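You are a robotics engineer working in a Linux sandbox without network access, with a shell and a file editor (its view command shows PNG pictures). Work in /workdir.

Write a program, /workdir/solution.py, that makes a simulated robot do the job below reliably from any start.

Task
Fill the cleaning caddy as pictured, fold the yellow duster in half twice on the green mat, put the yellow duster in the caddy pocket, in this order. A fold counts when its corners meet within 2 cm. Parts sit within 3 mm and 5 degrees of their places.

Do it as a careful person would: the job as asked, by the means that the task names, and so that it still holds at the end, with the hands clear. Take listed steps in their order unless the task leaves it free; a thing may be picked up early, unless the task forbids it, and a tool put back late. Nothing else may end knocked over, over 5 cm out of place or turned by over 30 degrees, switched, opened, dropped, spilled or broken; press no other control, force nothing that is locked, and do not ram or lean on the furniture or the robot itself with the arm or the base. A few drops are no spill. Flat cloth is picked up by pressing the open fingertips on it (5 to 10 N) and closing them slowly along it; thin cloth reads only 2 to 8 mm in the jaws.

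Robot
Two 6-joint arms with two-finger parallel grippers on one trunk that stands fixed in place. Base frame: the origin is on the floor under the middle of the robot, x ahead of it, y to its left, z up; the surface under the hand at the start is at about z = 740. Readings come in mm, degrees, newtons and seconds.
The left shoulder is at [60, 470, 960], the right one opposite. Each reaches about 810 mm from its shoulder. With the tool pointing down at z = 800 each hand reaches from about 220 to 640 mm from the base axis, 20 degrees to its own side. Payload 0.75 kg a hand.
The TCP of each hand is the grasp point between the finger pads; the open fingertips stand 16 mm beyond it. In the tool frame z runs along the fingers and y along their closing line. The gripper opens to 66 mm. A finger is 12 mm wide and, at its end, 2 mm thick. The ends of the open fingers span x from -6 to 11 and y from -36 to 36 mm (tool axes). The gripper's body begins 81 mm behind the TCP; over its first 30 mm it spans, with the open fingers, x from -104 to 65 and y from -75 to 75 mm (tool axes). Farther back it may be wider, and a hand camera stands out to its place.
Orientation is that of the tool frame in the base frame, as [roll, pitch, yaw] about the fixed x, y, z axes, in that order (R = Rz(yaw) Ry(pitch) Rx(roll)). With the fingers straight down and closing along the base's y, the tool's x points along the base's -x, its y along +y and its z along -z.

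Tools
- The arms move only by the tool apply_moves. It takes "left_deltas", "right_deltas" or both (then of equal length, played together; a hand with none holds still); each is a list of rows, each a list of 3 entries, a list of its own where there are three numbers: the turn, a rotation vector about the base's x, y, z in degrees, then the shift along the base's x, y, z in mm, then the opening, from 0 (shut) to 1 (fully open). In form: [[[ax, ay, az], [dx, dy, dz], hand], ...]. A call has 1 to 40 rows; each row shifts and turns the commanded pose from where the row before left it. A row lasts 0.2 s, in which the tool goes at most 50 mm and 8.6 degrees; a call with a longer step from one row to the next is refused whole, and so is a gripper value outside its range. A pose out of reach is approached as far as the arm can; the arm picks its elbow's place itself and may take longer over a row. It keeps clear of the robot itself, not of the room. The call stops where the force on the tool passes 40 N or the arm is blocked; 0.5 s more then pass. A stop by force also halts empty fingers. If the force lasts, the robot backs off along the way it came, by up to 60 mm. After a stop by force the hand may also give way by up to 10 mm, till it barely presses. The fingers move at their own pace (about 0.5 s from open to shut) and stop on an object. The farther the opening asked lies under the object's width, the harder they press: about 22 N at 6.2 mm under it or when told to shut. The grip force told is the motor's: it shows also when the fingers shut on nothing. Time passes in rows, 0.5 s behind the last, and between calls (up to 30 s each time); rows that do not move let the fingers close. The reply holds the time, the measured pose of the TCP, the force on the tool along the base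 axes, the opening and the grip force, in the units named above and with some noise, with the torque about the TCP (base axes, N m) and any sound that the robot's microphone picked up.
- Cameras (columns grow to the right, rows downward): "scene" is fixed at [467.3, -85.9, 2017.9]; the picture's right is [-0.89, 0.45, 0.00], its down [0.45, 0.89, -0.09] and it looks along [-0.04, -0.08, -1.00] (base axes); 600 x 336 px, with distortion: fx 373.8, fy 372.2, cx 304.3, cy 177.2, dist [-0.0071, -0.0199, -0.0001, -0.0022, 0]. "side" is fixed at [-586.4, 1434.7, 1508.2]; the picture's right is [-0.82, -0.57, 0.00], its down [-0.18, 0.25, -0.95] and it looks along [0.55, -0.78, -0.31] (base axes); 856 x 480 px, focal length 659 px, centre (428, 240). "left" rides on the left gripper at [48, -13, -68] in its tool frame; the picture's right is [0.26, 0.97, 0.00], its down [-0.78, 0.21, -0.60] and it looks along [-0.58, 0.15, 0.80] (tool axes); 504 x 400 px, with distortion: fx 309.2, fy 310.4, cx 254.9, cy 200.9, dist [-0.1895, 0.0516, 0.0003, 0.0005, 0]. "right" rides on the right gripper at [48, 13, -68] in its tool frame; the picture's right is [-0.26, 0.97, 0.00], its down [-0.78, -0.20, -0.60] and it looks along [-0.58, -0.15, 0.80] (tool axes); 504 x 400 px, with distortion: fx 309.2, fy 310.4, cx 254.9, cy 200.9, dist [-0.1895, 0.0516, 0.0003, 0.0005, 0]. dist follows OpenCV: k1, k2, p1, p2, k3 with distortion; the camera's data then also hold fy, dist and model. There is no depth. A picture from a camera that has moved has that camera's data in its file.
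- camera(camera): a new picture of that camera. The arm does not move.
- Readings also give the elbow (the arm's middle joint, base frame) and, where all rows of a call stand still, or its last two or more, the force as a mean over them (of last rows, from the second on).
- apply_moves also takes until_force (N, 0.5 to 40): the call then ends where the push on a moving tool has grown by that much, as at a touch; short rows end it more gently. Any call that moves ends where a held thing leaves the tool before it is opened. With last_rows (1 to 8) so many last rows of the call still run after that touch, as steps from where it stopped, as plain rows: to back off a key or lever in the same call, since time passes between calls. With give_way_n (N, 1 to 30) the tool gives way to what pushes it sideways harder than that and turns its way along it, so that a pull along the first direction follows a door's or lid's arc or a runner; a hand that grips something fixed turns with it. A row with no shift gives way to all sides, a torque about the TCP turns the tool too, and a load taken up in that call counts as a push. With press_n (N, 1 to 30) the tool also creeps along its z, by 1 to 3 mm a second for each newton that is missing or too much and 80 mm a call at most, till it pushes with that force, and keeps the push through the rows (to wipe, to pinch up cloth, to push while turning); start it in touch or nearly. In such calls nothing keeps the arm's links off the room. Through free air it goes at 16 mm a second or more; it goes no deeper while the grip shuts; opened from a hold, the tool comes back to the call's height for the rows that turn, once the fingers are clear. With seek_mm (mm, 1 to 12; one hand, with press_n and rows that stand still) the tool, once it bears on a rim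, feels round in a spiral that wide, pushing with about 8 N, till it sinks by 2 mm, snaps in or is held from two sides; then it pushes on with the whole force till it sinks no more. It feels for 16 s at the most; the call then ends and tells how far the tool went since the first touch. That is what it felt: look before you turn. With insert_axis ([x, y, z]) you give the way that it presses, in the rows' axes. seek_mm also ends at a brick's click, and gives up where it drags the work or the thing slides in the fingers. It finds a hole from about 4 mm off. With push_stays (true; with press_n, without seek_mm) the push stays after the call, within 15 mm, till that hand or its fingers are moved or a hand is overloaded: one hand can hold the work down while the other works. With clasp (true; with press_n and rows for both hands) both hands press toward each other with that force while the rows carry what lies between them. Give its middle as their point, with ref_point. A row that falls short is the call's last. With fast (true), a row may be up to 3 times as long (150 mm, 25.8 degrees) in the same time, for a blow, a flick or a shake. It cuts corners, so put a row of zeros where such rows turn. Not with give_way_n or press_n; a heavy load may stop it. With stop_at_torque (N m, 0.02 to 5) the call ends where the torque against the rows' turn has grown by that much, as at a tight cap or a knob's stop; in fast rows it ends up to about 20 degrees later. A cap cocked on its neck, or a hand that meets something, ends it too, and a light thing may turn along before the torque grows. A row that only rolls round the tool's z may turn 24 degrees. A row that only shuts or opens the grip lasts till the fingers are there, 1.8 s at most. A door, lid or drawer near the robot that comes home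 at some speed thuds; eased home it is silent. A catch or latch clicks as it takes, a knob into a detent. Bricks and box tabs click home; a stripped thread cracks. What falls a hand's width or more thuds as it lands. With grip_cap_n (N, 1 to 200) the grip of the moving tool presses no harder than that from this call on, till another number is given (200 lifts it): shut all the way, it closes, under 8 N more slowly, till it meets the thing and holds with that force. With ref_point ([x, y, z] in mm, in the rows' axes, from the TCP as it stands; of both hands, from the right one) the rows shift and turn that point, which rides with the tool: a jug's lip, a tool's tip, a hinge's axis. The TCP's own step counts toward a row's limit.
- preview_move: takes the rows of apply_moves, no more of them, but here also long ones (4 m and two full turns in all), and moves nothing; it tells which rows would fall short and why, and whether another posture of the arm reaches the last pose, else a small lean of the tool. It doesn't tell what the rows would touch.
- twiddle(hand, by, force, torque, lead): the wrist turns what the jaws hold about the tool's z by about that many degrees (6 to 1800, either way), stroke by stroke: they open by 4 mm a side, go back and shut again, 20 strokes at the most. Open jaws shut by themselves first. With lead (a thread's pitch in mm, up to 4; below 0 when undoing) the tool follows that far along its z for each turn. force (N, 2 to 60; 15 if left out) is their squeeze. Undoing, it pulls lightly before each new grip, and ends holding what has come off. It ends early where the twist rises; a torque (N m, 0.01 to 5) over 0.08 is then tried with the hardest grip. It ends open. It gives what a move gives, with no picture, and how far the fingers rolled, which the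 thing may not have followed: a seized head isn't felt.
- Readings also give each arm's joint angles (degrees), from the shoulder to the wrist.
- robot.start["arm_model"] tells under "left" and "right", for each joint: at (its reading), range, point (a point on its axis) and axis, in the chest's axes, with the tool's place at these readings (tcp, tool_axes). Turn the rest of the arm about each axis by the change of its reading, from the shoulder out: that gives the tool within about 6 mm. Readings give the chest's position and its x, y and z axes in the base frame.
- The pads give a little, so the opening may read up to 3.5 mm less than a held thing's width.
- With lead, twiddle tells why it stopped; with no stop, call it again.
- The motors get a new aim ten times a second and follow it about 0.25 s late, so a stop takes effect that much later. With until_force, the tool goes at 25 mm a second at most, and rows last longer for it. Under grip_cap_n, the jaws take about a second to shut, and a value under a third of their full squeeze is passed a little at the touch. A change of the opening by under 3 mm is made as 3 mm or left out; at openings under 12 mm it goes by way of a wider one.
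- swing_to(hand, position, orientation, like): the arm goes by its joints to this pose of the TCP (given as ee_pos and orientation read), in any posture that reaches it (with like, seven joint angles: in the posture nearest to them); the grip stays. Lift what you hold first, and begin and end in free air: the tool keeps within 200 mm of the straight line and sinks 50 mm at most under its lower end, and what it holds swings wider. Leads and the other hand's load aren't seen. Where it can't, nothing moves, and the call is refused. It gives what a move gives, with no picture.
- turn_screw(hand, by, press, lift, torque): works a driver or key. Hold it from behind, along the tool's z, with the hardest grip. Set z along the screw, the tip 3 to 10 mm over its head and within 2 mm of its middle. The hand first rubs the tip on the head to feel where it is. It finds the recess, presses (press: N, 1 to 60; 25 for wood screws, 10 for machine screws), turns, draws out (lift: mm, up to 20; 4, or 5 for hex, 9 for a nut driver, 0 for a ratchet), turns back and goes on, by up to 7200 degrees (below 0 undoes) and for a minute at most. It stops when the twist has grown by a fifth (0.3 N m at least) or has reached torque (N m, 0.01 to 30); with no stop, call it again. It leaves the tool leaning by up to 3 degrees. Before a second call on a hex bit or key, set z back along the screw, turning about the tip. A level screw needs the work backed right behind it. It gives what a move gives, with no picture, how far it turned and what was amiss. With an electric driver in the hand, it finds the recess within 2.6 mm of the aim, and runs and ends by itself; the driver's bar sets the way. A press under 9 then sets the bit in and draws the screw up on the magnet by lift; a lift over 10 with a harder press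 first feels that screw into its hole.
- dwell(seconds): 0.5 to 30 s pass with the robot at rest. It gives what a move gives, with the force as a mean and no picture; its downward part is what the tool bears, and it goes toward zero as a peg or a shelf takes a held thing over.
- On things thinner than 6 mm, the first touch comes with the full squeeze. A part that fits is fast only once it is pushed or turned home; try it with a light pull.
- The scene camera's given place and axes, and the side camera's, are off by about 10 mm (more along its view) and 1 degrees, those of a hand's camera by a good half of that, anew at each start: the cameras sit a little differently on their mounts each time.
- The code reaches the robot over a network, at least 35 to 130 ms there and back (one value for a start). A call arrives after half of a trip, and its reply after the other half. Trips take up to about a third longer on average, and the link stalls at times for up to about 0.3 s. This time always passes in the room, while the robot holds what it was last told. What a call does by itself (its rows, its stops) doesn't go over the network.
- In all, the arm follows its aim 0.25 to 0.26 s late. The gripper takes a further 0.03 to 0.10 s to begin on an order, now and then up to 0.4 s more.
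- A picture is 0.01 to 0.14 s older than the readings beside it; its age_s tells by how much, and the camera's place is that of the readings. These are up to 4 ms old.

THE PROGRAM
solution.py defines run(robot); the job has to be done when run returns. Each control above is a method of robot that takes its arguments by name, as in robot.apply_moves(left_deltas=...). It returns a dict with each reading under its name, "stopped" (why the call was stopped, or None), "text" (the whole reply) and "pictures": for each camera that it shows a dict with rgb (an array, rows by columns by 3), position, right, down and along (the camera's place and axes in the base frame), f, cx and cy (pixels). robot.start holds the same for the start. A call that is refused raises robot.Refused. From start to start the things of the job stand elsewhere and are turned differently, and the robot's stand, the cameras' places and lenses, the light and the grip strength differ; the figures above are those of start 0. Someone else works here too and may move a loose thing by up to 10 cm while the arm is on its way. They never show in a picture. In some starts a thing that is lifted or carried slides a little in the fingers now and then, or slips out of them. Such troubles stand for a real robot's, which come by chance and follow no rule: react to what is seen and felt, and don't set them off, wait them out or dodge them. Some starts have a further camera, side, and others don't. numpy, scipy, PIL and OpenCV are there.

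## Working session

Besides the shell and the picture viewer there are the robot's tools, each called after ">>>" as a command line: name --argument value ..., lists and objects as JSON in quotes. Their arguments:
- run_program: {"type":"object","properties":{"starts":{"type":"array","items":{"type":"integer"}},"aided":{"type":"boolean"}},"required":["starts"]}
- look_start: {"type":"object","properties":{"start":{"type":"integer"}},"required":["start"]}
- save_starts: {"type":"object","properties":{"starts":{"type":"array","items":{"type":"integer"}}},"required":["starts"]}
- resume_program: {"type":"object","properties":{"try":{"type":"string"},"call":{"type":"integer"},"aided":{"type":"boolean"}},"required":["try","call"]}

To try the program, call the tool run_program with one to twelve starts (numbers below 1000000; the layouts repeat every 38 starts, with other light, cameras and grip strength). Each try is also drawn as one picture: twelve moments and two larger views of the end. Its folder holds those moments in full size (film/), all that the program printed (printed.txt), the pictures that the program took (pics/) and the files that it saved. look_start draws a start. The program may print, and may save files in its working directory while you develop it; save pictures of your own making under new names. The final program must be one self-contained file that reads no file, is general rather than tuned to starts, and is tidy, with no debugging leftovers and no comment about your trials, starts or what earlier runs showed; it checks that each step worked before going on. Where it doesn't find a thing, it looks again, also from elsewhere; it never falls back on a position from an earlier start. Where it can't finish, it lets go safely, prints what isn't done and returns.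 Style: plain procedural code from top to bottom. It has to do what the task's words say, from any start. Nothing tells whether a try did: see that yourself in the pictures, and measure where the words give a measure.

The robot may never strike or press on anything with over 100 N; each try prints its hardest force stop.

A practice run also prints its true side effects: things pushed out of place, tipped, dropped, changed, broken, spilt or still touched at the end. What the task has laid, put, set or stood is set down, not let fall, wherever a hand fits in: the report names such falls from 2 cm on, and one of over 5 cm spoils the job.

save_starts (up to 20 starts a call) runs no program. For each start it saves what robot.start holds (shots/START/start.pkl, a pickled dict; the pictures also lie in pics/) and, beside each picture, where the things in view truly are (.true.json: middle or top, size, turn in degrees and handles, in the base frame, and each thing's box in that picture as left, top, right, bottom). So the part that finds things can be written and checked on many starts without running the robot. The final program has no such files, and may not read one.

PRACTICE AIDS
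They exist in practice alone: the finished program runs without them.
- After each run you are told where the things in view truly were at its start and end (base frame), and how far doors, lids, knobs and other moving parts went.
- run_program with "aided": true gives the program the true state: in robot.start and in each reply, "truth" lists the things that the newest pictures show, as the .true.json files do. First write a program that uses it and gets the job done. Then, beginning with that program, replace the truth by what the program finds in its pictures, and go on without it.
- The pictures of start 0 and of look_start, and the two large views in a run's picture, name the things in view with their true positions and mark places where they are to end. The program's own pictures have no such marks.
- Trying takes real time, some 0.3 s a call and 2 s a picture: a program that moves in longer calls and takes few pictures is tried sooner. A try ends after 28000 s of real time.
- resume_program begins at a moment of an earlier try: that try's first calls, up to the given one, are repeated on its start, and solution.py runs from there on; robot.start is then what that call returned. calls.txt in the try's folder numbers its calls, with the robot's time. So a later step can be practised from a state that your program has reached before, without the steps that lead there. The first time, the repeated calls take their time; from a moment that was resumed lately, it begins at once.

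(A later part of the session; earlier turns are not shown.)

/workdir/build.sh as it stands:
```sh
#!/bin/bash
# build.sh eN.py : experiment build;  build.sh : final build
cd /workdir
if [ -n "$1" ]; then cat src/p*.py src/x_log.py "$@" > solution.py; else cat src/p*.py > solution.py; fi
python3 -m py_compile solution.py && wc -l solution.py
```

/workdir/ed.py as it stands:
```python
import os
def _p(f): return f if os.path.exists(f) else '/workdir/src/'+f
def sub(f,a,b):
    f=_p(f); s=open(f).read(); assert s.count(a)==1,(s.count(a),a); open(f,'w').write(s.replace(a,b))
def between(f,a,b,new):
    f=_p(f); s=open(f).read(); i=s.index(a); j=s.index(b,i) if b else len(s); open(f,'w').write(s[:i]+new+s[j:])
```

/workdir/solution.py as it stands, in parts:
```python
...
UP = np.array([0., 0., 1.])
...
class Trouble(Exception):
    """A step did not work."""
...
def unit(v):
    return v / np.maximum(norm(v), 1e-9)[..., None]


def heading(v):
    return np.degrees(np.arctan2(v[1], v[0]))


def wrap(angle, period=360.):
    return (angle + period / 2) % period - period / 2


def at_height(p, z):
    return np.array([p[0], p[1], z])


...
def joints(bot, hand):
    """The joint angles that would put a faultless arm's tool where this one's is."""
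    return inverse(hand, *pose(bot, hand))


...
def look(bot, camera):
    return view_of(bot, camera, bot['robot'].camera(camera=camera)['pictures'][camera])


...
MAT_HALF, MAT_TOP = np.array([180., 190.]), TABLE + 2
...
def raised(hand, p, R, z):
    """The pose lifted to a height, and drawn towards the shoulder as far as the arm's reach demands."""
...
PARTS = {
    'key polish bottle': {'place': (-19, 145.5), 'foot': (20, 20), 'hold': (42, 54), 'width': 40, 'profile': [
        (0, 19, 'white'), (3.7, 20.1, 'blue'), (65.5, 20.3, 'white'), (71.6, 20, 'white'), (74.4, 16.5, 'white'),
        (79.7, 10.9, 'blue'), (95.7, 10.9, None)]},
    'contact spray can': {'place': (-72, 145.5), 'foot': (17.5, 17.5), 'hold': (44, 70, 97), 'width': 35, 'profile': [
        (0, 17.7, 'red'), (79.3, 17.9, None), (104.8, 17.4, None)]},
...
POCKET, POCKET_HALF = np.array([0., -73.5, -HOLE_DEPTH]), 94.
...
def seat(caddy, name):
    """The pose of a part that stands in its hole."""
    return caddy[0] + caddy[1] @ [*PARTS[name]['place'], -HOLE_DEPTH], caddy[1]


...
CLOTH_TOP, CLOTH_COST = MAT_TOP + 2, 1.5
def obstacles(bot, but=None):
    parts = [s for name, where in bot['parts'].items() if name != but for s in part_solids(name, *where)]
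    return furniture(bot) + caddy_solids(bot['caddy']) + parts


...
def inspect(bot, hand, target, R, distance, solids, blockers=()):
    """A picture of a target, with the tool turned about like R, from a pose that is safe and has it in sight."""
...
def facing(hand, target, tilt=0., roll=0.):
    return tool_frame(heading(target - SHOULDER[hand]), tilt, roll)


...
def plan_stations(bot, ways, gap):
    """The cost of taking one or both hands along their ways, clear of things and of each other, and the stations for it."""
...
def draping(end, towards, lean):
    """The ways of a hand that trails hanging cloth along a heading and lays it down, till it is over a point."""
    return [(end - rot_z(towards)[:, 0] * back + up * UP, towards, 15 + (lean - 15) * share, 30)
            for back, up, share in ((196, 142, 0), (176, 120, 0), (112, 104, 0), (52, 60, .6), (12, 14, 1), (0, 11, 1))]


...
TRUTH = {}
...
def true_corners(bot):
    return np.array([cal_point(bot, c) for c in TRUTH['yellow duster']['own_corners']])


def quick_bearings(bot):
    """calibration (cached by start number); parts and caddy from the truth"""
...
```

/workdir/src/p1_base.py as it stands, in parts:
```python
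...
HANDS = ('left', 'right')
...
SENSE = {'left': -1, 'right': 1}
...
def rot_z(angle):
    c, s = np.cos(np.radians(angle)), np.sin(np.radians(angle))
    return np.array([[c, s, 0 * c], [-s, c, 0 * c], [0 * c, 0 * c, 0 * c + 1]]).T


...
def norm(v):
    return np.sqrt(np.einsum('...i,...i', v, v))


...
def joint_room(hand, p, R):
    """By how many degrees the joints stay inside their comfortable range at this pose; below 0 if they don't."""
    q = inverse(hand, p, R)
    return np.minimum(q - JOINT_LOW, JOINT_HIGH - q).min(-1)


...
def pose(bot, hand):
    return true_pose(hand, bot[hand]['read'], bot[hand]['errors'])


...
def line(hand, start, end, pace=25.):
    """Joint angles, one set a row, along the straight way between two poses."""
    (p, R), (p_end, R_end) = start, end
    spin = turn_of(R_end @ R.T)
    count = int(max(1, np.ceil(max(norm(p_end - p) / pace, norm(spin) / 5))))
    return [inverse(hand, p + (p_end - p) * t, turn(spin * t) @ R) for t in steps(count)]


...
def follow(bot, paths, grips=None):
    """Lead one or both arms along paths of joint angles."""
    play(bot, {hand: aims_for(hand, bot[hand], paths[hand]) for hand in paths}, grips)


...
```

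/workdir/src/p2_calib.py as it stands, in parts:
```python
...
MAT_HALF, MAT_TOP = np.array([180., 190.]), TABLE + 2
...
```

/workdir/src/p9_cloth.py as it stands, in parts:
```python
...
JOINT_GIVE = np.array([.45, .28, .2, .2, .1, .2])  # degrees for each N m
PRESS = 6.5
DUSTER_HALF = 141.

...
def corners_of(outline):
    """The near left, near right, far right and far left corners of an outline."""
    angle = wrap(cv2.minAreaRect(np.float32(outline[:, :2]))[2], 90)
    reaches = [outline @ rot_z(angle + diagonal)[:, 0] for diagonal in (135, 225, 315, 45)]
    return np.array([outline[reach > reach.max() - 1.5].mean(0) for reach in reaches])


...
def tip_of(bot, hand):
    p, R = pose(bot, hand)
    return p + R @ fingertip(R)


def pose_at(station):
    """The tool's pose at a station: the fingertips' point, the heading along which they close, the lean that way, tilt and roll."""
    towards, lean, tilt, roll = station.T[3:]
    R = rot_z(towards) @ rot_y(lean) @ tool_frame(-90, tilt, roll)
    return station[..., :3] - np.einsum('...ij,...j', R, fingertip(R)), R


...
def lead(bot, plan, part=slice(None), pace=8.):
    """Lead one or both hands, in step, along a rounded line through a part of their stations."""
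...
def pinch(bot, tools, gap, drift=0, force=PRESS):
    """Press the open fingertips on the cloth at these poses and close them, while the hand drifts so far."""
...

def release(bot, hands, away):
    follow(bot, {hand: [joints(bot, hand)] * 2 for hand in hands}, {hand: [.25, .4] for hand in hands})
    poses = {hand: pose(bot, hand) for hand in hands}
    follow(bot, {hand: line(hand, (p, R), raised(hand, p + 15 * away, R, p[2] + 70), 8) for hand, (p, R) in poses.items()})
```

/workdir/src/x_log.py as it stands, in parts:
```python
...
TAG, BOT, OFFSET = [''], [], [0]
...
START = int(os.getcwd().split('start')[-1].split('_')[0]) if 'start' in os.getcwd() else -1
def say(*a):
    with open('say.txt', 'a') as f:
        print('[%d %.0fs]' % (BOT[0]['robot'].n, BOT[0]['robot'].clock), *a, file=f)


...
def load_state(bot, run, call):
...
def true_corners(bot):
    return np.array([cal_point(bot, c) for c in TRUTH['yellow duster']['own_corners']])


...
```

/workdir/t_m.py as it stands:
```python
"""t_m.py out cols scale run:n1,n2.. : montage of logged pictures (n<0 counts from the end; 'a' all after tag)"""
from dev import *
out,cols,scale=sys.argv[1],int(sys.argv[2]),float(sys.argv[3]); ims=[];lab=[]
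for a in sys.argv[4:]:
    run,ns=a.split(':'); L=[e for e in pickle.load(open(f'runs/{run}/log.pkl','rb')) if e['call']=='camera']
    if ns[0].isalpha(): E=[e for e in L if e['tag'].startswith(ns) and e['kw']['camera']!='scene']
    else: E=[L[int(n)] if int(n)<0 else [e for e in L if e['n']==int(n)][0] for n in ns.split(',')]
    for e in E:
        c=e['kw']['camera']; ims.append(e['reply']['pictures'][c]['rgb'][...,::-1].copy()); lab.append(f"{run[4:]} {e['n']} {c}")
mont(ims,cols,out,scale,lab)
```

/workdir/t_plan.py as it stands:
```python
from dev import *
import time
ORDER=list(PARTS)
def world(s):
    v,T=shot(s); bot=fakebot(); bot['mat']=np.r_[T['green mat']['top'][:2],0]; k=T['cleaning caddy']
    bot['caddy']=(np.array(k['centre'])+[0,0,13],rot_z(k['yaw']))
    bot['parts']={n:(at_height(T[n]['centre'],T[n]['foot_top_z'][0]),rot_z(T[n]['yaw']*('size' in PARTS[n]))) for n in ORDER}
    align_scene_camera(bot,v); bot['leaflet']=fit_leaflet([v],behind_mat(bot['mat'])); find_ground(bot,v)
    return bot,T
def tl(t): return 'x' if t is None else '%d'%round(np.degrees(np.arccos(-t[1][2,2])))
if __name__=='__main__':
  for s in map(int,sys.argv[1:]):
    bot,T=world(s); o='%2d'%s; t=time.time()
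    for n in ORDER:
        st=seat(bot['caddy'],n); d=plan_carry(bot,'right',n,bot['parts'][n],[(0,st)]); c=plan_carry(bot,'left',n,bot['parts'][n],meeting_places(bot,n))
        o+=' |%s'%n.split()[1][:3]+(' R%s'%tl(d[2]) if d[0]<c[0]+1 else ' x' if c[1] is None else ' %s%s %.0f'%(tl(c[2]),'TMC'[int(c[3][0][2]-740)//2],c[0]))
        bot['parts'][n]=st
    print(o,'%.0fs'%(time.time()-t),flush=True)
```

>>> resume_program --try "028_start100" --call 24 --aided true

```text
start 100: the program ran to its end; ended at 211 s after 29 calls; force stops 0; side effects: care cloth is still touched; picture: runs/029_start100/film.png
truly, at the start (base frame, mm): cleaning caddy middle [533.0, -518.0, 753.0], turned -92.0 degrees; contact spray can middle [695.0, 291.0, 792.0], turned 4.0 degrees; key polish bottle middle [628.0, 195.0, 788.0], turned 156.0 degrees; swab tube middle [468.0, 201.0, 782.0], turned -130.0 degrees; key brush middle [349.0, 369.0, 786.0], turned -141.0 degrees; head cleaner bottle middle [567.0, 247.0, 775.0], turned 18.0 degrees; fader grease pot middle [524.0, 349.0, 763.0], turned 174.0 degrees; dust blower middle [386.0, 174.0, 794.0], turned 65.0 degrees; cleaning cassette box middle [334.0, 254.0, 773.0], turned -90.0 degrees; screen wipes pack middle [310.0, 158.0, 770.0], turned 12.0 degrees; yellow duster middle [457.0, -100.0, 743.0], its own corners [[298.0, 31.0, 743.0], [324.0, -249.0, 744.0], [607.0, -227.0, 743.0], [581.0, 53.0, 743.0]], 100% lying open; green mat top [460.0, -85.0, 742.0], turned -90.0 degrees; caddy pocket top [460.0, -515.0, 746.0], turned -92.0 degrees
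truly, at the end (base frame, mm): cleaning caddy middle [533.0, -518.0, 753.0], turned -92.0 degrees; contact spray can middle [695.0, 291.0, 792.0], turned 4.0 degrees; key polish bottle middle [628.0, 195.0, 788.0], turned 156.0 degrees; swab tube middle [468.0, 201.0, 782.0], turned -130.0 degrees; key brush middle [349.0, 369.0, 786.0], turned -141.0 degrees; head cleaner bottle middle [567.0, 247.0, 775.0], turned 18.0 degrees; fader grease pot middle [524.0, 349.0, 763.0], turned 174.0 degrees; dust blower middle [386.0, 174.0, 794.0], turned 65.0 degrees; cleaning cassette box middle [334.0, 254.0, 773.0], turned -90.0 degrees; screen wipes pack middle [310.0, 158.0, 770.0], turned 12.0 degrees; yellow duster middle [422.0, -21.0, 748.0], its own corners [[428.0, 81.0, 747.0], [424.0, 67.0, 743.0], [432.0, 68.0, 744.0], [428.0, 75.0, 746.0]], 27% lying open; green mat top [460.0, -85.0, 742.0], turned -90.0 degrees; caddy pocket top [460.0, -515.0, 746.0], turned -92.0 degrees; caddy leaflet middle [743.0, -65.0, 873.0], turned -88.0 degrees
```

```bash
cd /workdir && cut -c1-130 runs/029_start100/say.txt | head -12; python3 t_m.py v/a.png 5 0.75 029_start100:yellow
```

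```text
[27 112s] V base [128. 115. 124. 126.] [  4.  -7. -18.  -3.] 22 770.0 3.6 1.9
[30 124s] V high [126. 110. 117. 122.] [  1. -12. -19.  -5.] 22 786.0 3.2 1.9
[33 138s] V low [129. 117. 124. 125.] [  2. -10. -18.  -5.] 20 766.0 3.7 1.9
[36 146s] V fast [129. 115. 123. 125.] [ -0.  -7. -14.  -5.] 16 771.0 3.6 1.9
[39 160s] V spread [129. 117. 120. 126.] [ -4. -13. -18.  -9.] 17 772.0 3.4 1.9
[42 173s] V slack [128. 111. 123. 125.] [  3.   0. -11.  -4.] 17 772.0 3.4 1.9
[45 187s] V lean45 [128. 116. 124. 125.] [  1.  -8. -15.  -5.] 16 772.0 3.2 1.9
[50 210s] V slow [129. 116. 122. 124.] [ -2.  -9. -14.  -6.] 15 772.0 3.4 1.9
```

View /workdir/v/a.png

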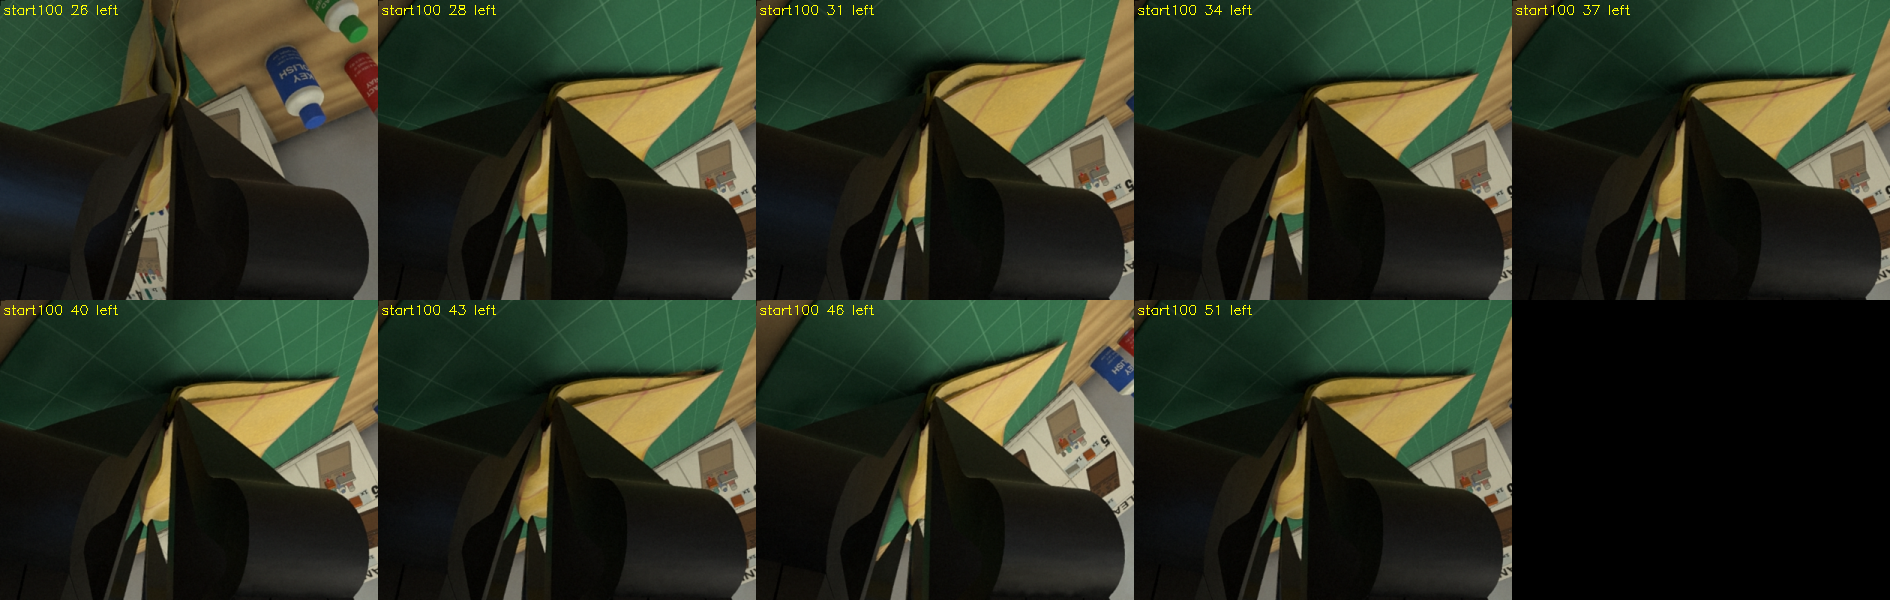

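```bash
cd /workdir && cat > e16.py <<'E'
VARIANTS = [
    ('base', {}), ('crab-', dict(crab=-.4)), ('crab+', dict(crab=.4)), ('rev', dict(rev=1)), ('base', {}),
    ('turn-', dict(turn=-20)), ('turn+', dict(turn=20)), ('rev', dict(rev=1)), ('rhigh', dict(dz=(0, 12))), ('lhigh', dict(dz=(12, 0))),
    ('rlean', dict(lean=(15, 45))), ('llean', dict(lean=(45, 15))), ('rev', dict(rev=1)), ('base', {}), ('crab-', dict(crab=-.4)), ('low', dict(dz=(-6, -6))),
]


def experiment(bot):
    RUN, CALL, TILT = {100: ('028_start100', 24, -21), 6: ('028_start6', 22, -21)}[START]
    load_state(bot, RUN, CALL)
    TAG[0] = 'yellow duster 2'
    t = -135
    half = norm(tip_of(bot, 'left') - tip_of(bot, 'right')) / 2
    frame, last = rot_z(t + 180), None
    pro = ((196, 142), (176, 120), (112, 104), (52, 60), (12, 14), (0, 11))
    for name, var in VARIANTS:
        sign = -1 if 'rev' in var else 1
        end = np.array([380, -55, MAT_TOP]) if sign > 0 else np.array([425, -20, MAT_TOP])
        plan = {}
        for i, h in enumerate(HANDS):
            lean, rows = var.get('lean', (30, 30))[i], []
            for k, (b, up) in enumerate(pro):
                spin = var.get('turn', 0) * (1 - b / 196)
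                p = end + frame @ [sign * b, var.get('crab', 0) * (98 - b), up + var.get('dz', (0, 0))[i] * (k > 3)] + rot_z(spin) @ frame @ [0, -SENSE[h] * half, 0]
                want = sign * (15 if k < 3 else lean)
                options = [np.r_[p, t + spin, want + d, TILT * (h == 'left'), 180] for d in sorted(range(-60, 61, 3), key=abs)]
                rows.append(next((o for o in options if joint_room(h, *pose_at(o)) > 5), max(options, key=lambda o: joint_room(h, *pose_at(o)))))
            plan[h] = np.array(rows)
        if last:
            mid = {h: (plan[h][0] + last[h]) / 2 for h in HANDS}
            for h in HANDS:
                mid[h][2] = 890
            lead(bot, {h: np.array([last[h], mid[h], plan[h][0]]) for h in HANDS}, pace=12)
        else:
            follow(bot, {h: line(h, pose(bot, h), pose_at(plan[h][0]), 8) for h in HANDS})
        lead(bot, plan, pace=var.get('pace', 7))
        T = (true_corners(bot) - tip_of(bot, 'left')) @ rot_z(var.get('turn', 0)) @ frame
        say('V', name, (sign * T[:, 0]).round().astype(int), T[:, 1].round().astype(int), '%.0f' % max(norm(a - b) for a in T for b in T), [int(plan[h][-1, 4]) for h in HANDS])
        last = {h: plan[h][-1] for h in HANDS}
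E
./build.sh x_cloth.py e16.py
```

```text
2061 solution.py
```

>>> resume_program --try "028_start100" --call 24 --aided true

```text
start 100: the program ran to its end; ended at 314 s after 34 calls; force stops 0; side effects: care cloth is still touched; picture: runs/030_start100/film.png
truly, at the start (base frame, mm): cleaning caddy middle [533.0, -518.0, 753.0], turned -92.0 degrees; contact spray can middle [695.0, 291.0, 792.0], turned 4.0 degrees; key polish bottle middle [628.0, 195.0, 788.0], turned 156.0 degrees; swab tube middle [468.0, 201.0, 782.0], turned -130.0 degrees; key brush middle [349.0, 369.0, 786.0], turned -141.0 degrees; head cleaner bottle middle [567.0, 247.0, 775.0], turned 18.0 degrees; fader grease pot middle [524.0, 349.0, 763.0], turned 174.0 degrees; dust blower middle [386.0, 174.0, 794.0], turned 65.0 degrees; cleaning cassette box middle [334.0, 254.0, 773.0], turned -90.0 degrees; screen wipes pack middle [310.0, 158.0, 770.0], turned 12.0 degrees; yellow duster middle [457.0, -100.0, 743.0], its own corners [[298.0, 31.0, 743.0], [324.0, -249.0, 744.0], [607.0, -227.0, 743.0], [581.0, 53.0, 743.0]], 100% lying open; green mat top [460.0, -85.0, 742.0], turned -90.0 degrees; caddy pocket top [460.0, -515.0, 746.0], turned -92.0 degrees
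truly, at the end (base frame, mm): cleaning caddy middle [533.0, -518.0, 753.0], turned -92.0 degrees; contact spray can middle [695.0, 291.0, 792.0], turned 4.0 degrees; key polish bottle middle [628.0, 195.0, 788.0], turned 156.0 degrees; swab tube middle [468.0, 201.0, 782.0], turned -130.0 degrees; key brush middle [349.0, 369.0, 786.0], turned -141.0 degrees; head cleaner bottle middle [567.0, 247.0, 775.0], turned 18.0 degrees; fader grease pot middle [524.0, 349.0, 763.0], turned 174.0 degrees; dust blower middle [386.0, 174.0, 794.0], turned 65.0 degrees; cleaning cassette box middle [334.0, 254.0, 773.0], turned -90.0 degrees; screen wipes pack middle [310.0, 158.0, 770.0], turned 12.0 degrees; yellow duster middle [426.0, -19.0, 748.0], its own corners [[430.0, 82.0, 745.0], [423.0, 69.0, 743.0], [439.0, 69.0, 743.0], [431.0, 78.0, 743.0]], 26% lying open; green mat top [460.0, -85.0, 742.0], turned -90.0 degrees; caddy pocket top [460.0, -515.0, 746.0], turned -92.0 degrees; caddy leaflet middle [743.0, -65.0, 873.0], turned -88.0 degrees
```

>>> resume_program --try "028_start6" --call 22 --aided true

```text
start 6: the program ran to its end; ended at 316 s after 34 calls; force stops 0; side effects: care cloth is still touched; picture: runs/031_start6/film.png
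truly, at the start (base frame, mm): cleaning caddy middle [464.0, -347.0, 753.0], turned -80.0 degrees; contact spray can middle [631.0, 370.0, 792.0], turned 12.0 degrees; key polish bottle middle [752.0, 305.0, 788.0], turned -61.0 degrees; swab tube middle [378.0, 331.0, 782.0], turned -53.0 degrees; key brush middle [497.0, 314.0, 786.0], turned -1.0 degrees; head cleaner bottle middle [391.0, 260.0, 775.0], turned -114.0 degrees; fader grease pot middle [303.0, 300.0, 763.0], turned 80.0 degrees; dust blower middle [585.0, 444.0, 794.0], turned -179.0 degrees; cleaning cassette box middle [437.0, 412.0, 773.0], turned -73.0 degrees; screen wipes pack middle [563.0, 325.0, 770.0], turned 84.0 degrees; yellow duster middle [449.0, 23.0, 743.0], its own corners [[302.0, 168.0, 743.0], [304.0, -113.0, 744.0], [587.0, -116.0, 743.0], [586.0, 165.0, 743.0]], 100% lying open; green mat top [460.0, 15.0, 742.0], turned -90.0 degrees; caddy pocket top [392.0, -359.0, 746.0], turned -80.0 degrees; yellow patch plug middle [343.0, 734.0, 745.0], turned -177.0 degrees; yellow patch plug middle [387.0, 734.0, 745.0], turned -176.0 degrees; yellow patch lead middle [365.0, 637.0, 742.0]
truly, at the end (base frame, mm): cleaning caddy middle [464.0, -347.0, 753.0], turned -80.0 degrees; contact spray can middle [631.0, 370.0, 792.0], turned 12.0 degrees; key polish bottle middle [752.0, 305.0, 788.0], turned -61.0 degrees; swab tube middle [378.0, 331.0, 782.0], turned -53.0 degrees; key brush middle [497.0, 314.0, 786.0], turned -1.0 degrees; head cleaner bottle middle [391.0, 260.0, 775.0], turned -114.0 degrees; fader grease pot middle [303.0, 300.0, 763.0], turned 80.0 degrees; dust blower middle [585.0, 444.0, 794.0], turned -179.0 degrees; cleaning cassette box middle [437.0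, 412.0, 773.0], turned -73.0 degrees; screen wipes pack middle [563.0, 325.0, 770.0], turned 84.0 degrees; yellow duster middle [429.0, -20.0, 748.0], its own corners [[428.0, 85.0, 745.0], [428.0, 68.0, 743.0], [448.0, 66.0, 744.0], [441.0, 73.0, 746.0]], 26% lying open; green mat top [460.0, 15.0, 742.0], turned -90.0 degrees; caddy pocket top [392.0, -359.0, 746.0], turned -80.0 degrees; caddy leaflet middle [744.0, 15.0, 873.0], turned -90.0 degrees
```

```bash
cd /workdir && for r in 030_start100 031_start6; do cut -d']' -f2- runs/$r/say.txt | head -20 | tr -s ' '; echo; done
```

```text
 V base [128 115 123 126] [ 5 -8 -18 -1] 24 [30, 27]
 V crab- [128 106 121 126] [ 4 2 -13 0] 22 [30, 27]
 V crab+ [127 115 122 126] [ 5 -16 -21 -2] 26 [30, 27]
 V rev [117 126 126 121] [ -7 -11 -16 -13] 13 [-30, -3]
 V base [127 115 122 126] [ 4 -10 -17 -1] 21 [30, 27]
 V turn- [127 110 122 126] [ 4 -1 -14 -1] 18 [30, 27]
 V turn+ [128 116 123 126] [ 4 -11 -17 -4] 22 [30, 30]
 V rev [119 124 128 121] [ -9 -9 -17 -18] 12 [-30, -3]
 V rhigh [127 113 122 126] [ 1 -13 -22 -5] 24 [30, 30]
 V lhigh [125 112 121 125] [ 9 -5 -14 2] 24 [30, 27]
 V rlean [128 111 121 126] [ 5 -6 -15 -1] 21 [15, 27]
 V llean [126 116 125 125] [ 6 -9 -18 -2] 24 [45, 15]
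 V rev [119 124 127 122] [ -3 -6 -13 -11] 13 [-30, -3]
 V base [127 113 124 126] [ 6 -3 -14 0] 19 [30, 27]
 V crab- [127 102 124 126] [ 6 10 -11 3] 30 [30, 27]
 V low [127 113 124 125] [ 3 -1 -13 -1] 16 [30, 27]

 V base [127 112 125 126] [ 2 -12 -22 -11] 23 [30, 27]
 V crab- [127 101 122 125] [ 1 3 -15 -12] 29 [30, 27]
 V crab+ [127 112 124 126] [ 3 -19 -25 -11] 28 [30, 27]
 V rev [118 125 127 120] [-15 -16 -22 -28] 15 [-30, -3]
 V base [127 112 124 124] [ 0 -8 -17 -17] 18 [30, 27]
 V turn- [126 105 122 125] [ 7 1 -12 -10] 23 [30, 27]
 V turn+ [126 111 125 125] [ 7 -10 -18 -11] 25 [30, 30]
 V rev [116 122 127 120] [ -5 -14 -24 -27] 23 [-30, -3]
 V rhigh [124 108 125 125] [ 9 -8 -22 -11] 31 [30, 30]
 V lhigh [121 106 123 123] [ 13 1 -12 -6] 26 [30, 27]
 V rlean [123 108 125 126] [ 12 -2 -15 -8] 27 [15, 27]
 V llean [123 111 128 126] [ 11 -4 -19 -10] 30 [45, 15]
 V rev [118 123 128 121] [ -7 -8 -20 -27] 20 [-30, -3]
 V base [123 113 126 126] [ 12 -4 -18 -6] 30 [30, 27]
 V crab- [123 105 125 126] [ 12 6 -13 -6] 27 [30, 27]
 V low [124 112 126 126] [ 10 -4 -18 -8] 28 [30, 27]
```

```bash
cd /workdir && ./build.sh x_cloth.py e15.py && cat > t_dr.py <<'E'
from t_plan import world
import time,sys
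exec(open('solution.py').read())
bot,T=world(24); bot['parts']={n:seat(bot['caddy'],n) for n in PARTS}
def W(c,th,end,t,lean):
    U=rot_z(th)[:,0]; w={}
    for h in HANDS:
        a=c+SENSE[h]*64*U; e=end+rot_z(t-90)[:,0]*SENSE[h]*64
        w[h]=[(a,th+90,0,0),(a+121*UP,th+90,0,30)]+draping(e,t,lean)
    return w
c=np.array([382,-70,742.])
for t in (30,45,60,75):
    print('t',t)
    for y in (-110,-80,-50,-20,10):
        o='%5d'%y
        for x in (380,410,440,470):
            k,p=plan_stations(bot,W(c,-15,np.array([x,y,742.]),t,25),40)
            o+=' | %d: %4.1f %s'%(x,k,'(%d,%d)'%(p['left'][-1,4],p['right'][-1,4]) if p else '')
        print(o,flush=True)
E
timeout 500 python3 t_dr.py
```

```text
2068 solution.py
t 30
 -110 | 380:  7.8 (25,25) | 410:  8.1 (25,15) | 440:  8.2 (25,10) | 470:  8.4 (25,5)
  -80 | 380:  8.0 (25,20) | 410:  8.2 (25,15) | 440:  8.4 (25,5) | 470:  8.5 (25,0)
  -50 | 380:  8.2 (25,15) | 410:  8.3 (25,10) | 440:  8.5 (25,0) | 470:  8.7 (25,-5)
  -20 | 380:  8.4 (25,10) | 410:  8.5 (25,5) | 440:  8.7 (25,-5) | 470:  8.8 (25,-5)
   10 | 380:  8.7 (25,0) | 410:  8.8 (25,-5) | 440:  8.9 (25,-5) | 470:  9.4 (25,-5)
t 45
 -110 | 380:  8.1 (25,20) | 410:  8.3 (25,15) | 440:  8.4 (25,5) | 470:  8.5 (25,0)
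  -80 | 380:  8.1 (25,15) | 410:  8.2 (25,10) | 440:  8.3 (25,0) | 470:  8.5 (25,-5)
  -50 | 380:  8.3 (25,10) | 410:  8.3 (25,5) | 440:  8.4 (25,-5) | 470:  8.6 (25,-5)
  -20 | 380:  8.5 (25,5) | 410:  8.4 (25,0) | 440:  8.6 (25,-5) | 470:  8.9 (25,-5)
   10 | 380:  8.7 (25,-5) | 410:  8.8 (25,-5) | 440:  9.0 (25,-5) | 470:  inf 
t 60
 -110 | 380:  8.7 (20,15) | 410:  8.9 (15,10) | 440:  9.1 (10,5) | 470:  9.4 (15,-5)
  -80 | 380:  8.6 (15,10) | 410:  8.7 (20,5) | 440:  8.9 (25,0) | 470:  9.2 (25,-5)
  -50 | 380:  8.6 (15,5) | 410:  8.7 (25,0) | 440:  8.9 (25,-5) | 470:  9.2 (25,-5)
  -20 | 380:  8.7 (15,0) | 410:  8.8 (25,-5) | 440:  9.0 (25,-5) | 470: 12.7 (0,-5)
   10 | 380:  9.0 (10,-5) | 410:  9.1 (25,-5) | 440: 14.1 (-5,-5) | 470:  inf 
t 75
 -110 | 380:  inf  | 410:  inf  | 440:  inf  | 470:  inf 
  -80 | 380:  9.1 (15,5) | 410:  9.5 (15,0) | 440: 10.1 (15,-5) | 470:  inf 
  -50 | 380:  9.0 (15,0) | 410:  9.2 (15,-5) | 440:  9.5 (15,-5) | 470: 10.9 (10,-5)
  -20 | 380:  9.1 (10,-5) | 410:  9.3 (10,-5) | 440: 10.5 (15,-5) | 470: 14.0 (5,-5)
   10 | 380:  9.3 (10,-5) | 410: 10.6 (0,-5) | 440: 15.0 (0,-5) | 470:  inf 
```

```bash
cd /workdir && python3 - <<'E'
from ed import *
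between('p9_cloth.py','def release(','','''def release(bot, hands, away):
    follow(bot, {hand: [joints(bot, hand)] * 2 for hand in hands}, {hand: [.25, .4] for hand in hands})
    poses = {hand: pose(bot, hand) for hand in hands}
    follow(bot, {hand: line(hand, (p, R), raised(hand, p + 15 * away, R, p[2] + 70), 8) for hand, (p, R) in poses.items()})


def see_duster(bot, z):
    """The duster's outline, its corners, and the directions away from the robot and to the left along its edges."""
    park(bot, HANDS, obstacles(bot))
    outline = duster_outline([look(bot, 'scene')], bot['mat'], 260, z)
    corners = corners_of(outline)
    left = unit(corners[0] - corners[1] + corners[3] - corners[2])
    return outline, corners, np.cross(left, UP), left


def edge_point(outline, near, inward, inset):
    """The point so far inside an outline, on the line through a point near its edge."""
    beside = outline[np.abs((outline - near) @ np.cross(UP, inward)) < 6]
    return near + inward * (np.min((beside - near) @ inward) + inset)


def halve(bot, points, across, crease, towards):
    """Pinch the duster at two points, lift it till it hangs doubled, and lay it down with its crease at a place."""
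    middle = (points['left'] + points['right']) / 2
    ways = {hand: [(p, across, 0, 0), (p + 125 * UP, across, 0, 30)]
            + draping(crease + rot_z(towards - across) @ at_height(p - middle, 0), towards, 25) for hand, p in points.items()}
    cost, plan = plan_stations(bot, ways, PINCH_GAP)
    if not plan:
        raise Trouble('the duster lies out of the reach of both hands')
    say('plan %.1f' % cost, *[plan[h][-1, 4:] for h in HANDS])  # DEV
    pinch(bot, {hand: pose_at(plan[hand][0]) for hand in HANDS}, PINCH_GAP)
    say('gaps', *[bot[h]['gap'] for h in HANDS])  # DEV
    lead(bot, plan, slice(3), 9)
    say('H', (true_corners(bot)[:, 2] - 742).round().astype(int))  # DEV
    lead(bot, plan, slice(2, None), 7)
    release(bot, HANDS, rot_z(towards)[:, 0])


def fold_once(bot):
    """Fold the duster so that its far half, whose edge bulges, lies underneath and shows as a lip."""
    outline, corners, away, left = see_duster(bot, CLOTH_TOP)
    points = {hand: corners.mean(0) - SENSE[hand] * left * (DUSTER_HALF - 9) for hand in HANDS}
    x, y, _ = bot['mat']
    halve(bot, points, heading(away), np.array([max(435, x - 25), np.clip(-80, y - 45, y + 35), MAT_TOP]), -15)


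def fold_again(bot):
    """Fold the doubled duster: one hand pinches both layers at the lip, the other one the crease."""
    outline, corners, away, left = see_duster(bot, MAT_TOP + 3)
    lip = edge_point(outline, (corners[0] + corners[1]) / 2, away, 5)
    points = {'left': at_height(lip, MAT_TOP + 2), 'right': at_height(edge_point(outline, lip, -away, 8), MAT_TOP + 4)}
    x, y, _ = bot['mat']
    halve(bot, points, heading(left), np.array([max(410, x - 25), np.clip(-100, y - 65, y + 110), MAT_TOP]), 20)
''')
sub('p9_cloth.py',"PRESS = 6.5\n","PRESS, PINCH_GAP = 6.5, 40.\n")
E
cat > x_cloth.py <<'E'
STARTS = [25, 63, 101, 139, 6, 44, 82, 120, 24, 62, 100, 138]


def result(bot, label, towards=0):
    T = true_corners(bot)
    D = (T - T[1]) @ rot_z(towards)
    say(label, D[:, 0].round().astype(int), D[:, 1].round().astype(int), 'max %.0f' % max(norm(a - b) for a in T for b in T), 'top %.0f' % TRUTH['yellow duster']['top_z'])


def folds(bot):
    quick_bearings(bot)
    bot['parts'] = {n: seat(bot['caddy'], n) for n in PARTS}
    TAG[0] = 'yellow duster 1'
    fold_once(bot)
    T = true_corners(bot)
    say('R1', ((T[3] - T[0]) @ rot_z(-15))[:2].round(), ((T[2] - T[1]) @ rot_z(-15))[:2].round())
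    fold_again(bot)
    result(bot, 'R2', 20)
    TAG[0] = 'yellow duster 3'


def transfer(bot, hang, gap, out=14, drop=6, force=7):
    outline, C, away, left = see_duster(bot, MAT_TOP + 8)
    inspect(bot, 'right', C.mean(0), facing('right', C.mean(0)), 250, obstacles(bot))
    inward = unit(np.cross(UP, C[2] - C[1]))
    a = at_height(edge_point(outline, (C[1] + C[2]) / 2, inward, gap / 2 - out), MAT_TOP + drop / 2)
    held, bite = a + inward * gap / 2, gap - out + 4
    pocket = bot['caddy'][0] + bot['caddy'][1] @ POCKET
    towards = wrap(heading(bot['caddy'][1][:, 0]) + 90, 90) - 90
    d = rot_z(towards)[:, 0]
    end = pocket + d * (70 - bite + 10)
    ways = [(a, heading(-inward), np.degrees(drop / gap), 0)]
    if hang:
        L = 141 - bite
        ways += [(held - inward * 20 + (L + 25) * UP, heading(-inward), 10, 30)]
        ways += [(pocket + d * s + up * UP, towards, 15, 30) for s, up in ((-150, L + 25), (-120, L - 5), (-60, L - 10), (-10, 60))]
    else:
        mid = at_height(pocket - d * 190, MAT_TOP + 35)
        ways += [(held - inward * 25 + 25 * UP, heading(-inward), 15, 20), (mid, towards, 25, 30), (pocket - d * 100 + 45 * UP, towards, 25, 30), (pocket - d * 20 + 40 * UP, towards, 25, 30)]
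    ways += [(end - d * 12 + 16 * UP, towards, 15, 30), (end + 12 * UP, towards, 15, 30)]
    cost, plan = plan_stations(bot, {'right': ways}, gap)
    say('plan3', round(cost, 1), plan['right'][:, 4].astype(int), plan['right'][0, 5:])
    pinch(bot, {'right': pose_at(plan['right'][0])}, gap, inward * gap / 2, force)
    say('gaps', bot['right']['gap'])
    result(bot, 'C3', heading(-inward) + 90)
    look(bot, 'right')
    plan['right'][0, :3] = held
    lead(bot, plan, slice(4))
    look(bot, 'right')
    lead(bot, plan, slice(3, None))
    release(bot, ['right'], d)
    result(bot, 'R3', towards + 90)
    say('in', ((true_corners(bot) - pocket) @ rot_z(towards)).mean(0).round())
    inspect(bot, 'right', pocket, facing('right', pocket), 260, obstacles(bot))
E
cat > e17.py <<'E'
def experiment(bot):
    k = STARTS.index(START)
    say('cfg', k % 2, (50, 40)[k // 2 % 2])
    folds(bot)
    transfer(bot, k % 2, (50, 40)[k // 2 % 2])
E
./build.sh x_cloth.py e17.py; cat > t_dry.py <<'E'
"""dry run of the cloth plans on layouts, with ideal outlines"""
from t_plan import world
import time,sys
exec(open('solution.py').read())
say=lambda *a:print(*a,end=' | ') if a[0].startswith('plan') else None
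def rect(c,t,hx,hy,z):
    s=np.linspace(-1,1,150); o=np.ones(150)
    P=np.concatenate([np.c_[s*hx,o*hy],np.c_[s*hx,-o*hy],np.c_[o*hx,s*hy],np.c_[-o*hx,s*hy]])
    return at_height(c,z)+np.c_[P,0*P[:,0]]@rot_z(t).T
_halve=halve
def halve(bot,points,across,crease,towards):
    _halve(bot,points,across,crease,towards)
    first=towards<0
    STATE[0]=rect(crease-rot_z(towards)[:,0]*(58 if first else 62),towards,71 if first else 68,138 if first else 68,745)
    reach=np.abs((STATE[0]-at_height(bot['mat'],0))[:,:2]).max(0)-MAT_HALF; print('over',reach.round(),end=' | ')
duster_outline=lambda *a:STATE[0]
park=look=pinch=lead=release=inspect=result=quick_bearings=lambda *a,**k:None
true_corners=lambda b:np.zeros((4,3))
for s in map(int,sys.argv[1:]):
    bot,T=world(s); t=time.time()
    C=np.array(T['yellow duster']['own_corners'],float); STATE=[rect(C.mean(0),heading(C[3]-C[0]),138,138,744)]
    print(s,bot['mat'][:2],end=' ')
    try:
        folds(bot); transfer(bot,0,50); transfer(bot,1,50)
    except Exception as e: print('fail',repr(e))
    print('   %.0fs'%(time.time()-t))
E
python3 t_dry.py 25 6 24 0 23 1 2 16 37
```

```text
2026 solution.py
25 [460.  15.] plan 4.0 [5. 6. 0.] [ 25.   0. 180.] | over [ 5. -8.] | plan 8.5 [25. 24.  0.] [5. 0. 0.] | over [-10. -17.] | plan3 1.6 [ 6 15 25 25 25 15 15] [  0. 180.] | plan3 1.4 [ 6 10 15 15 15 15 15 15] [  0. 180.] |    3s
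6 [460.  15.] plan 4.1 [5. 6. 0.] [ 25.   0. 180.] | over [ 5. -8.] | plan 8.5 [25. 24.  0.] [5. 0. 0.] | over [-10. -17.] | plan3 1.5 [ 6 15 25 25 25 15 15] [  0. 180.] | plan3 1.3 [ 6 10 15 15 15 15 15 15] [  0. 180.] |    4s
24 [460. -85.] plan 4.4 [-5.  6.  0.] [ 25.   0. 180.] | over [  5. -18.] | plan 8.1 [25. 33.  0.] [15.  0.  0.] | over [-10. -67.] | plan3 1.4 [ 6 15 25 25 25 15 15] [  0. 180.] | plan3 1.3 [ 6 10 15 15 15 15 15 15] [  0. 180.] |    3s
0 [ 410. -185.] plan 6.7 [-5. 21.  0.] [ 25.   0. 180.] | over [-45.  12.] | plan 8.2 [25. 33.  0.] [20.  0.  0.] | over [-35. -39.] | plan3 1.4 [ 6 15 25 25 25 15 15] [  0. 180.] | plan3 1.3 [ 6 10 15 15 15 15 15 15] [  0. 180.] |    2s
23 [410. -35.] plan 4.2 [-5.  6.  0.] [ 25.   0. 180.] | over [-45.  -8.] | plan 7.9 [25. 27.  0.] [20.  0.  0.] | over [-35. -17.] | plan3 1.6 [ 6 15 25 25 25 15 15] [  0. 180.] | plan3 1.4 [ 6 10 15 15 15 15 15 15] [  0. 180.] |    3s
1 [ 460. -135.] plan 5.1 [-5.  9.  0.] [ 25.   0. 180.] | over [ 5. 12.] | plan 8.1 [25. 33.  0.] [15.  0.  0.] | over [-10. -89.] | plan3 1.5 [ 6 15 25 25 25 15 15] [  0. 180.] | plan3 1.3 [ 6 10 15 15 15 15 15 15] [  0. 180.] |    2s
2 [510. -35.] plan 5.6 [-5.  9.  0.] [ 25.   0. 180.] | over [ 5. -8.] | plan 8.7 [15. 36.  0.] [5. 0. 0.] | over [-10. -17.] | plan3 1.5 [ 6 15 25 25 25 15 15] [  0. 180.] | plan3 1.4 [ 6 10 15 15 15 15 15 15] [  0. 180.] |    2s
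16 [ 510. -135.] plan 7.2 [-5. 24.  0.] [ 25.   0. 180.] | over [ 5. 12.] | plan 8.6 [15. 36.  0.] [5. 0. 0.] | over [-10. -89.] | fail TypeError("'NoneType' object is not subscriptable")
   2s
37 [510. -85.] plan 6.1 [-5. 15.  0.] [ 25.   0. 180.] | over [  5. -18.] | plan 8.7 [15. 36.  0.] [5. 0. 0.] | over [-10. -67.] | plan3 1.7 [ 6 15 25 25 25 15 15] [  0. 180.] | plan3 1.5 [ 6 10 15 15 15 15 15 15] [  0. 180.] |    2s
```

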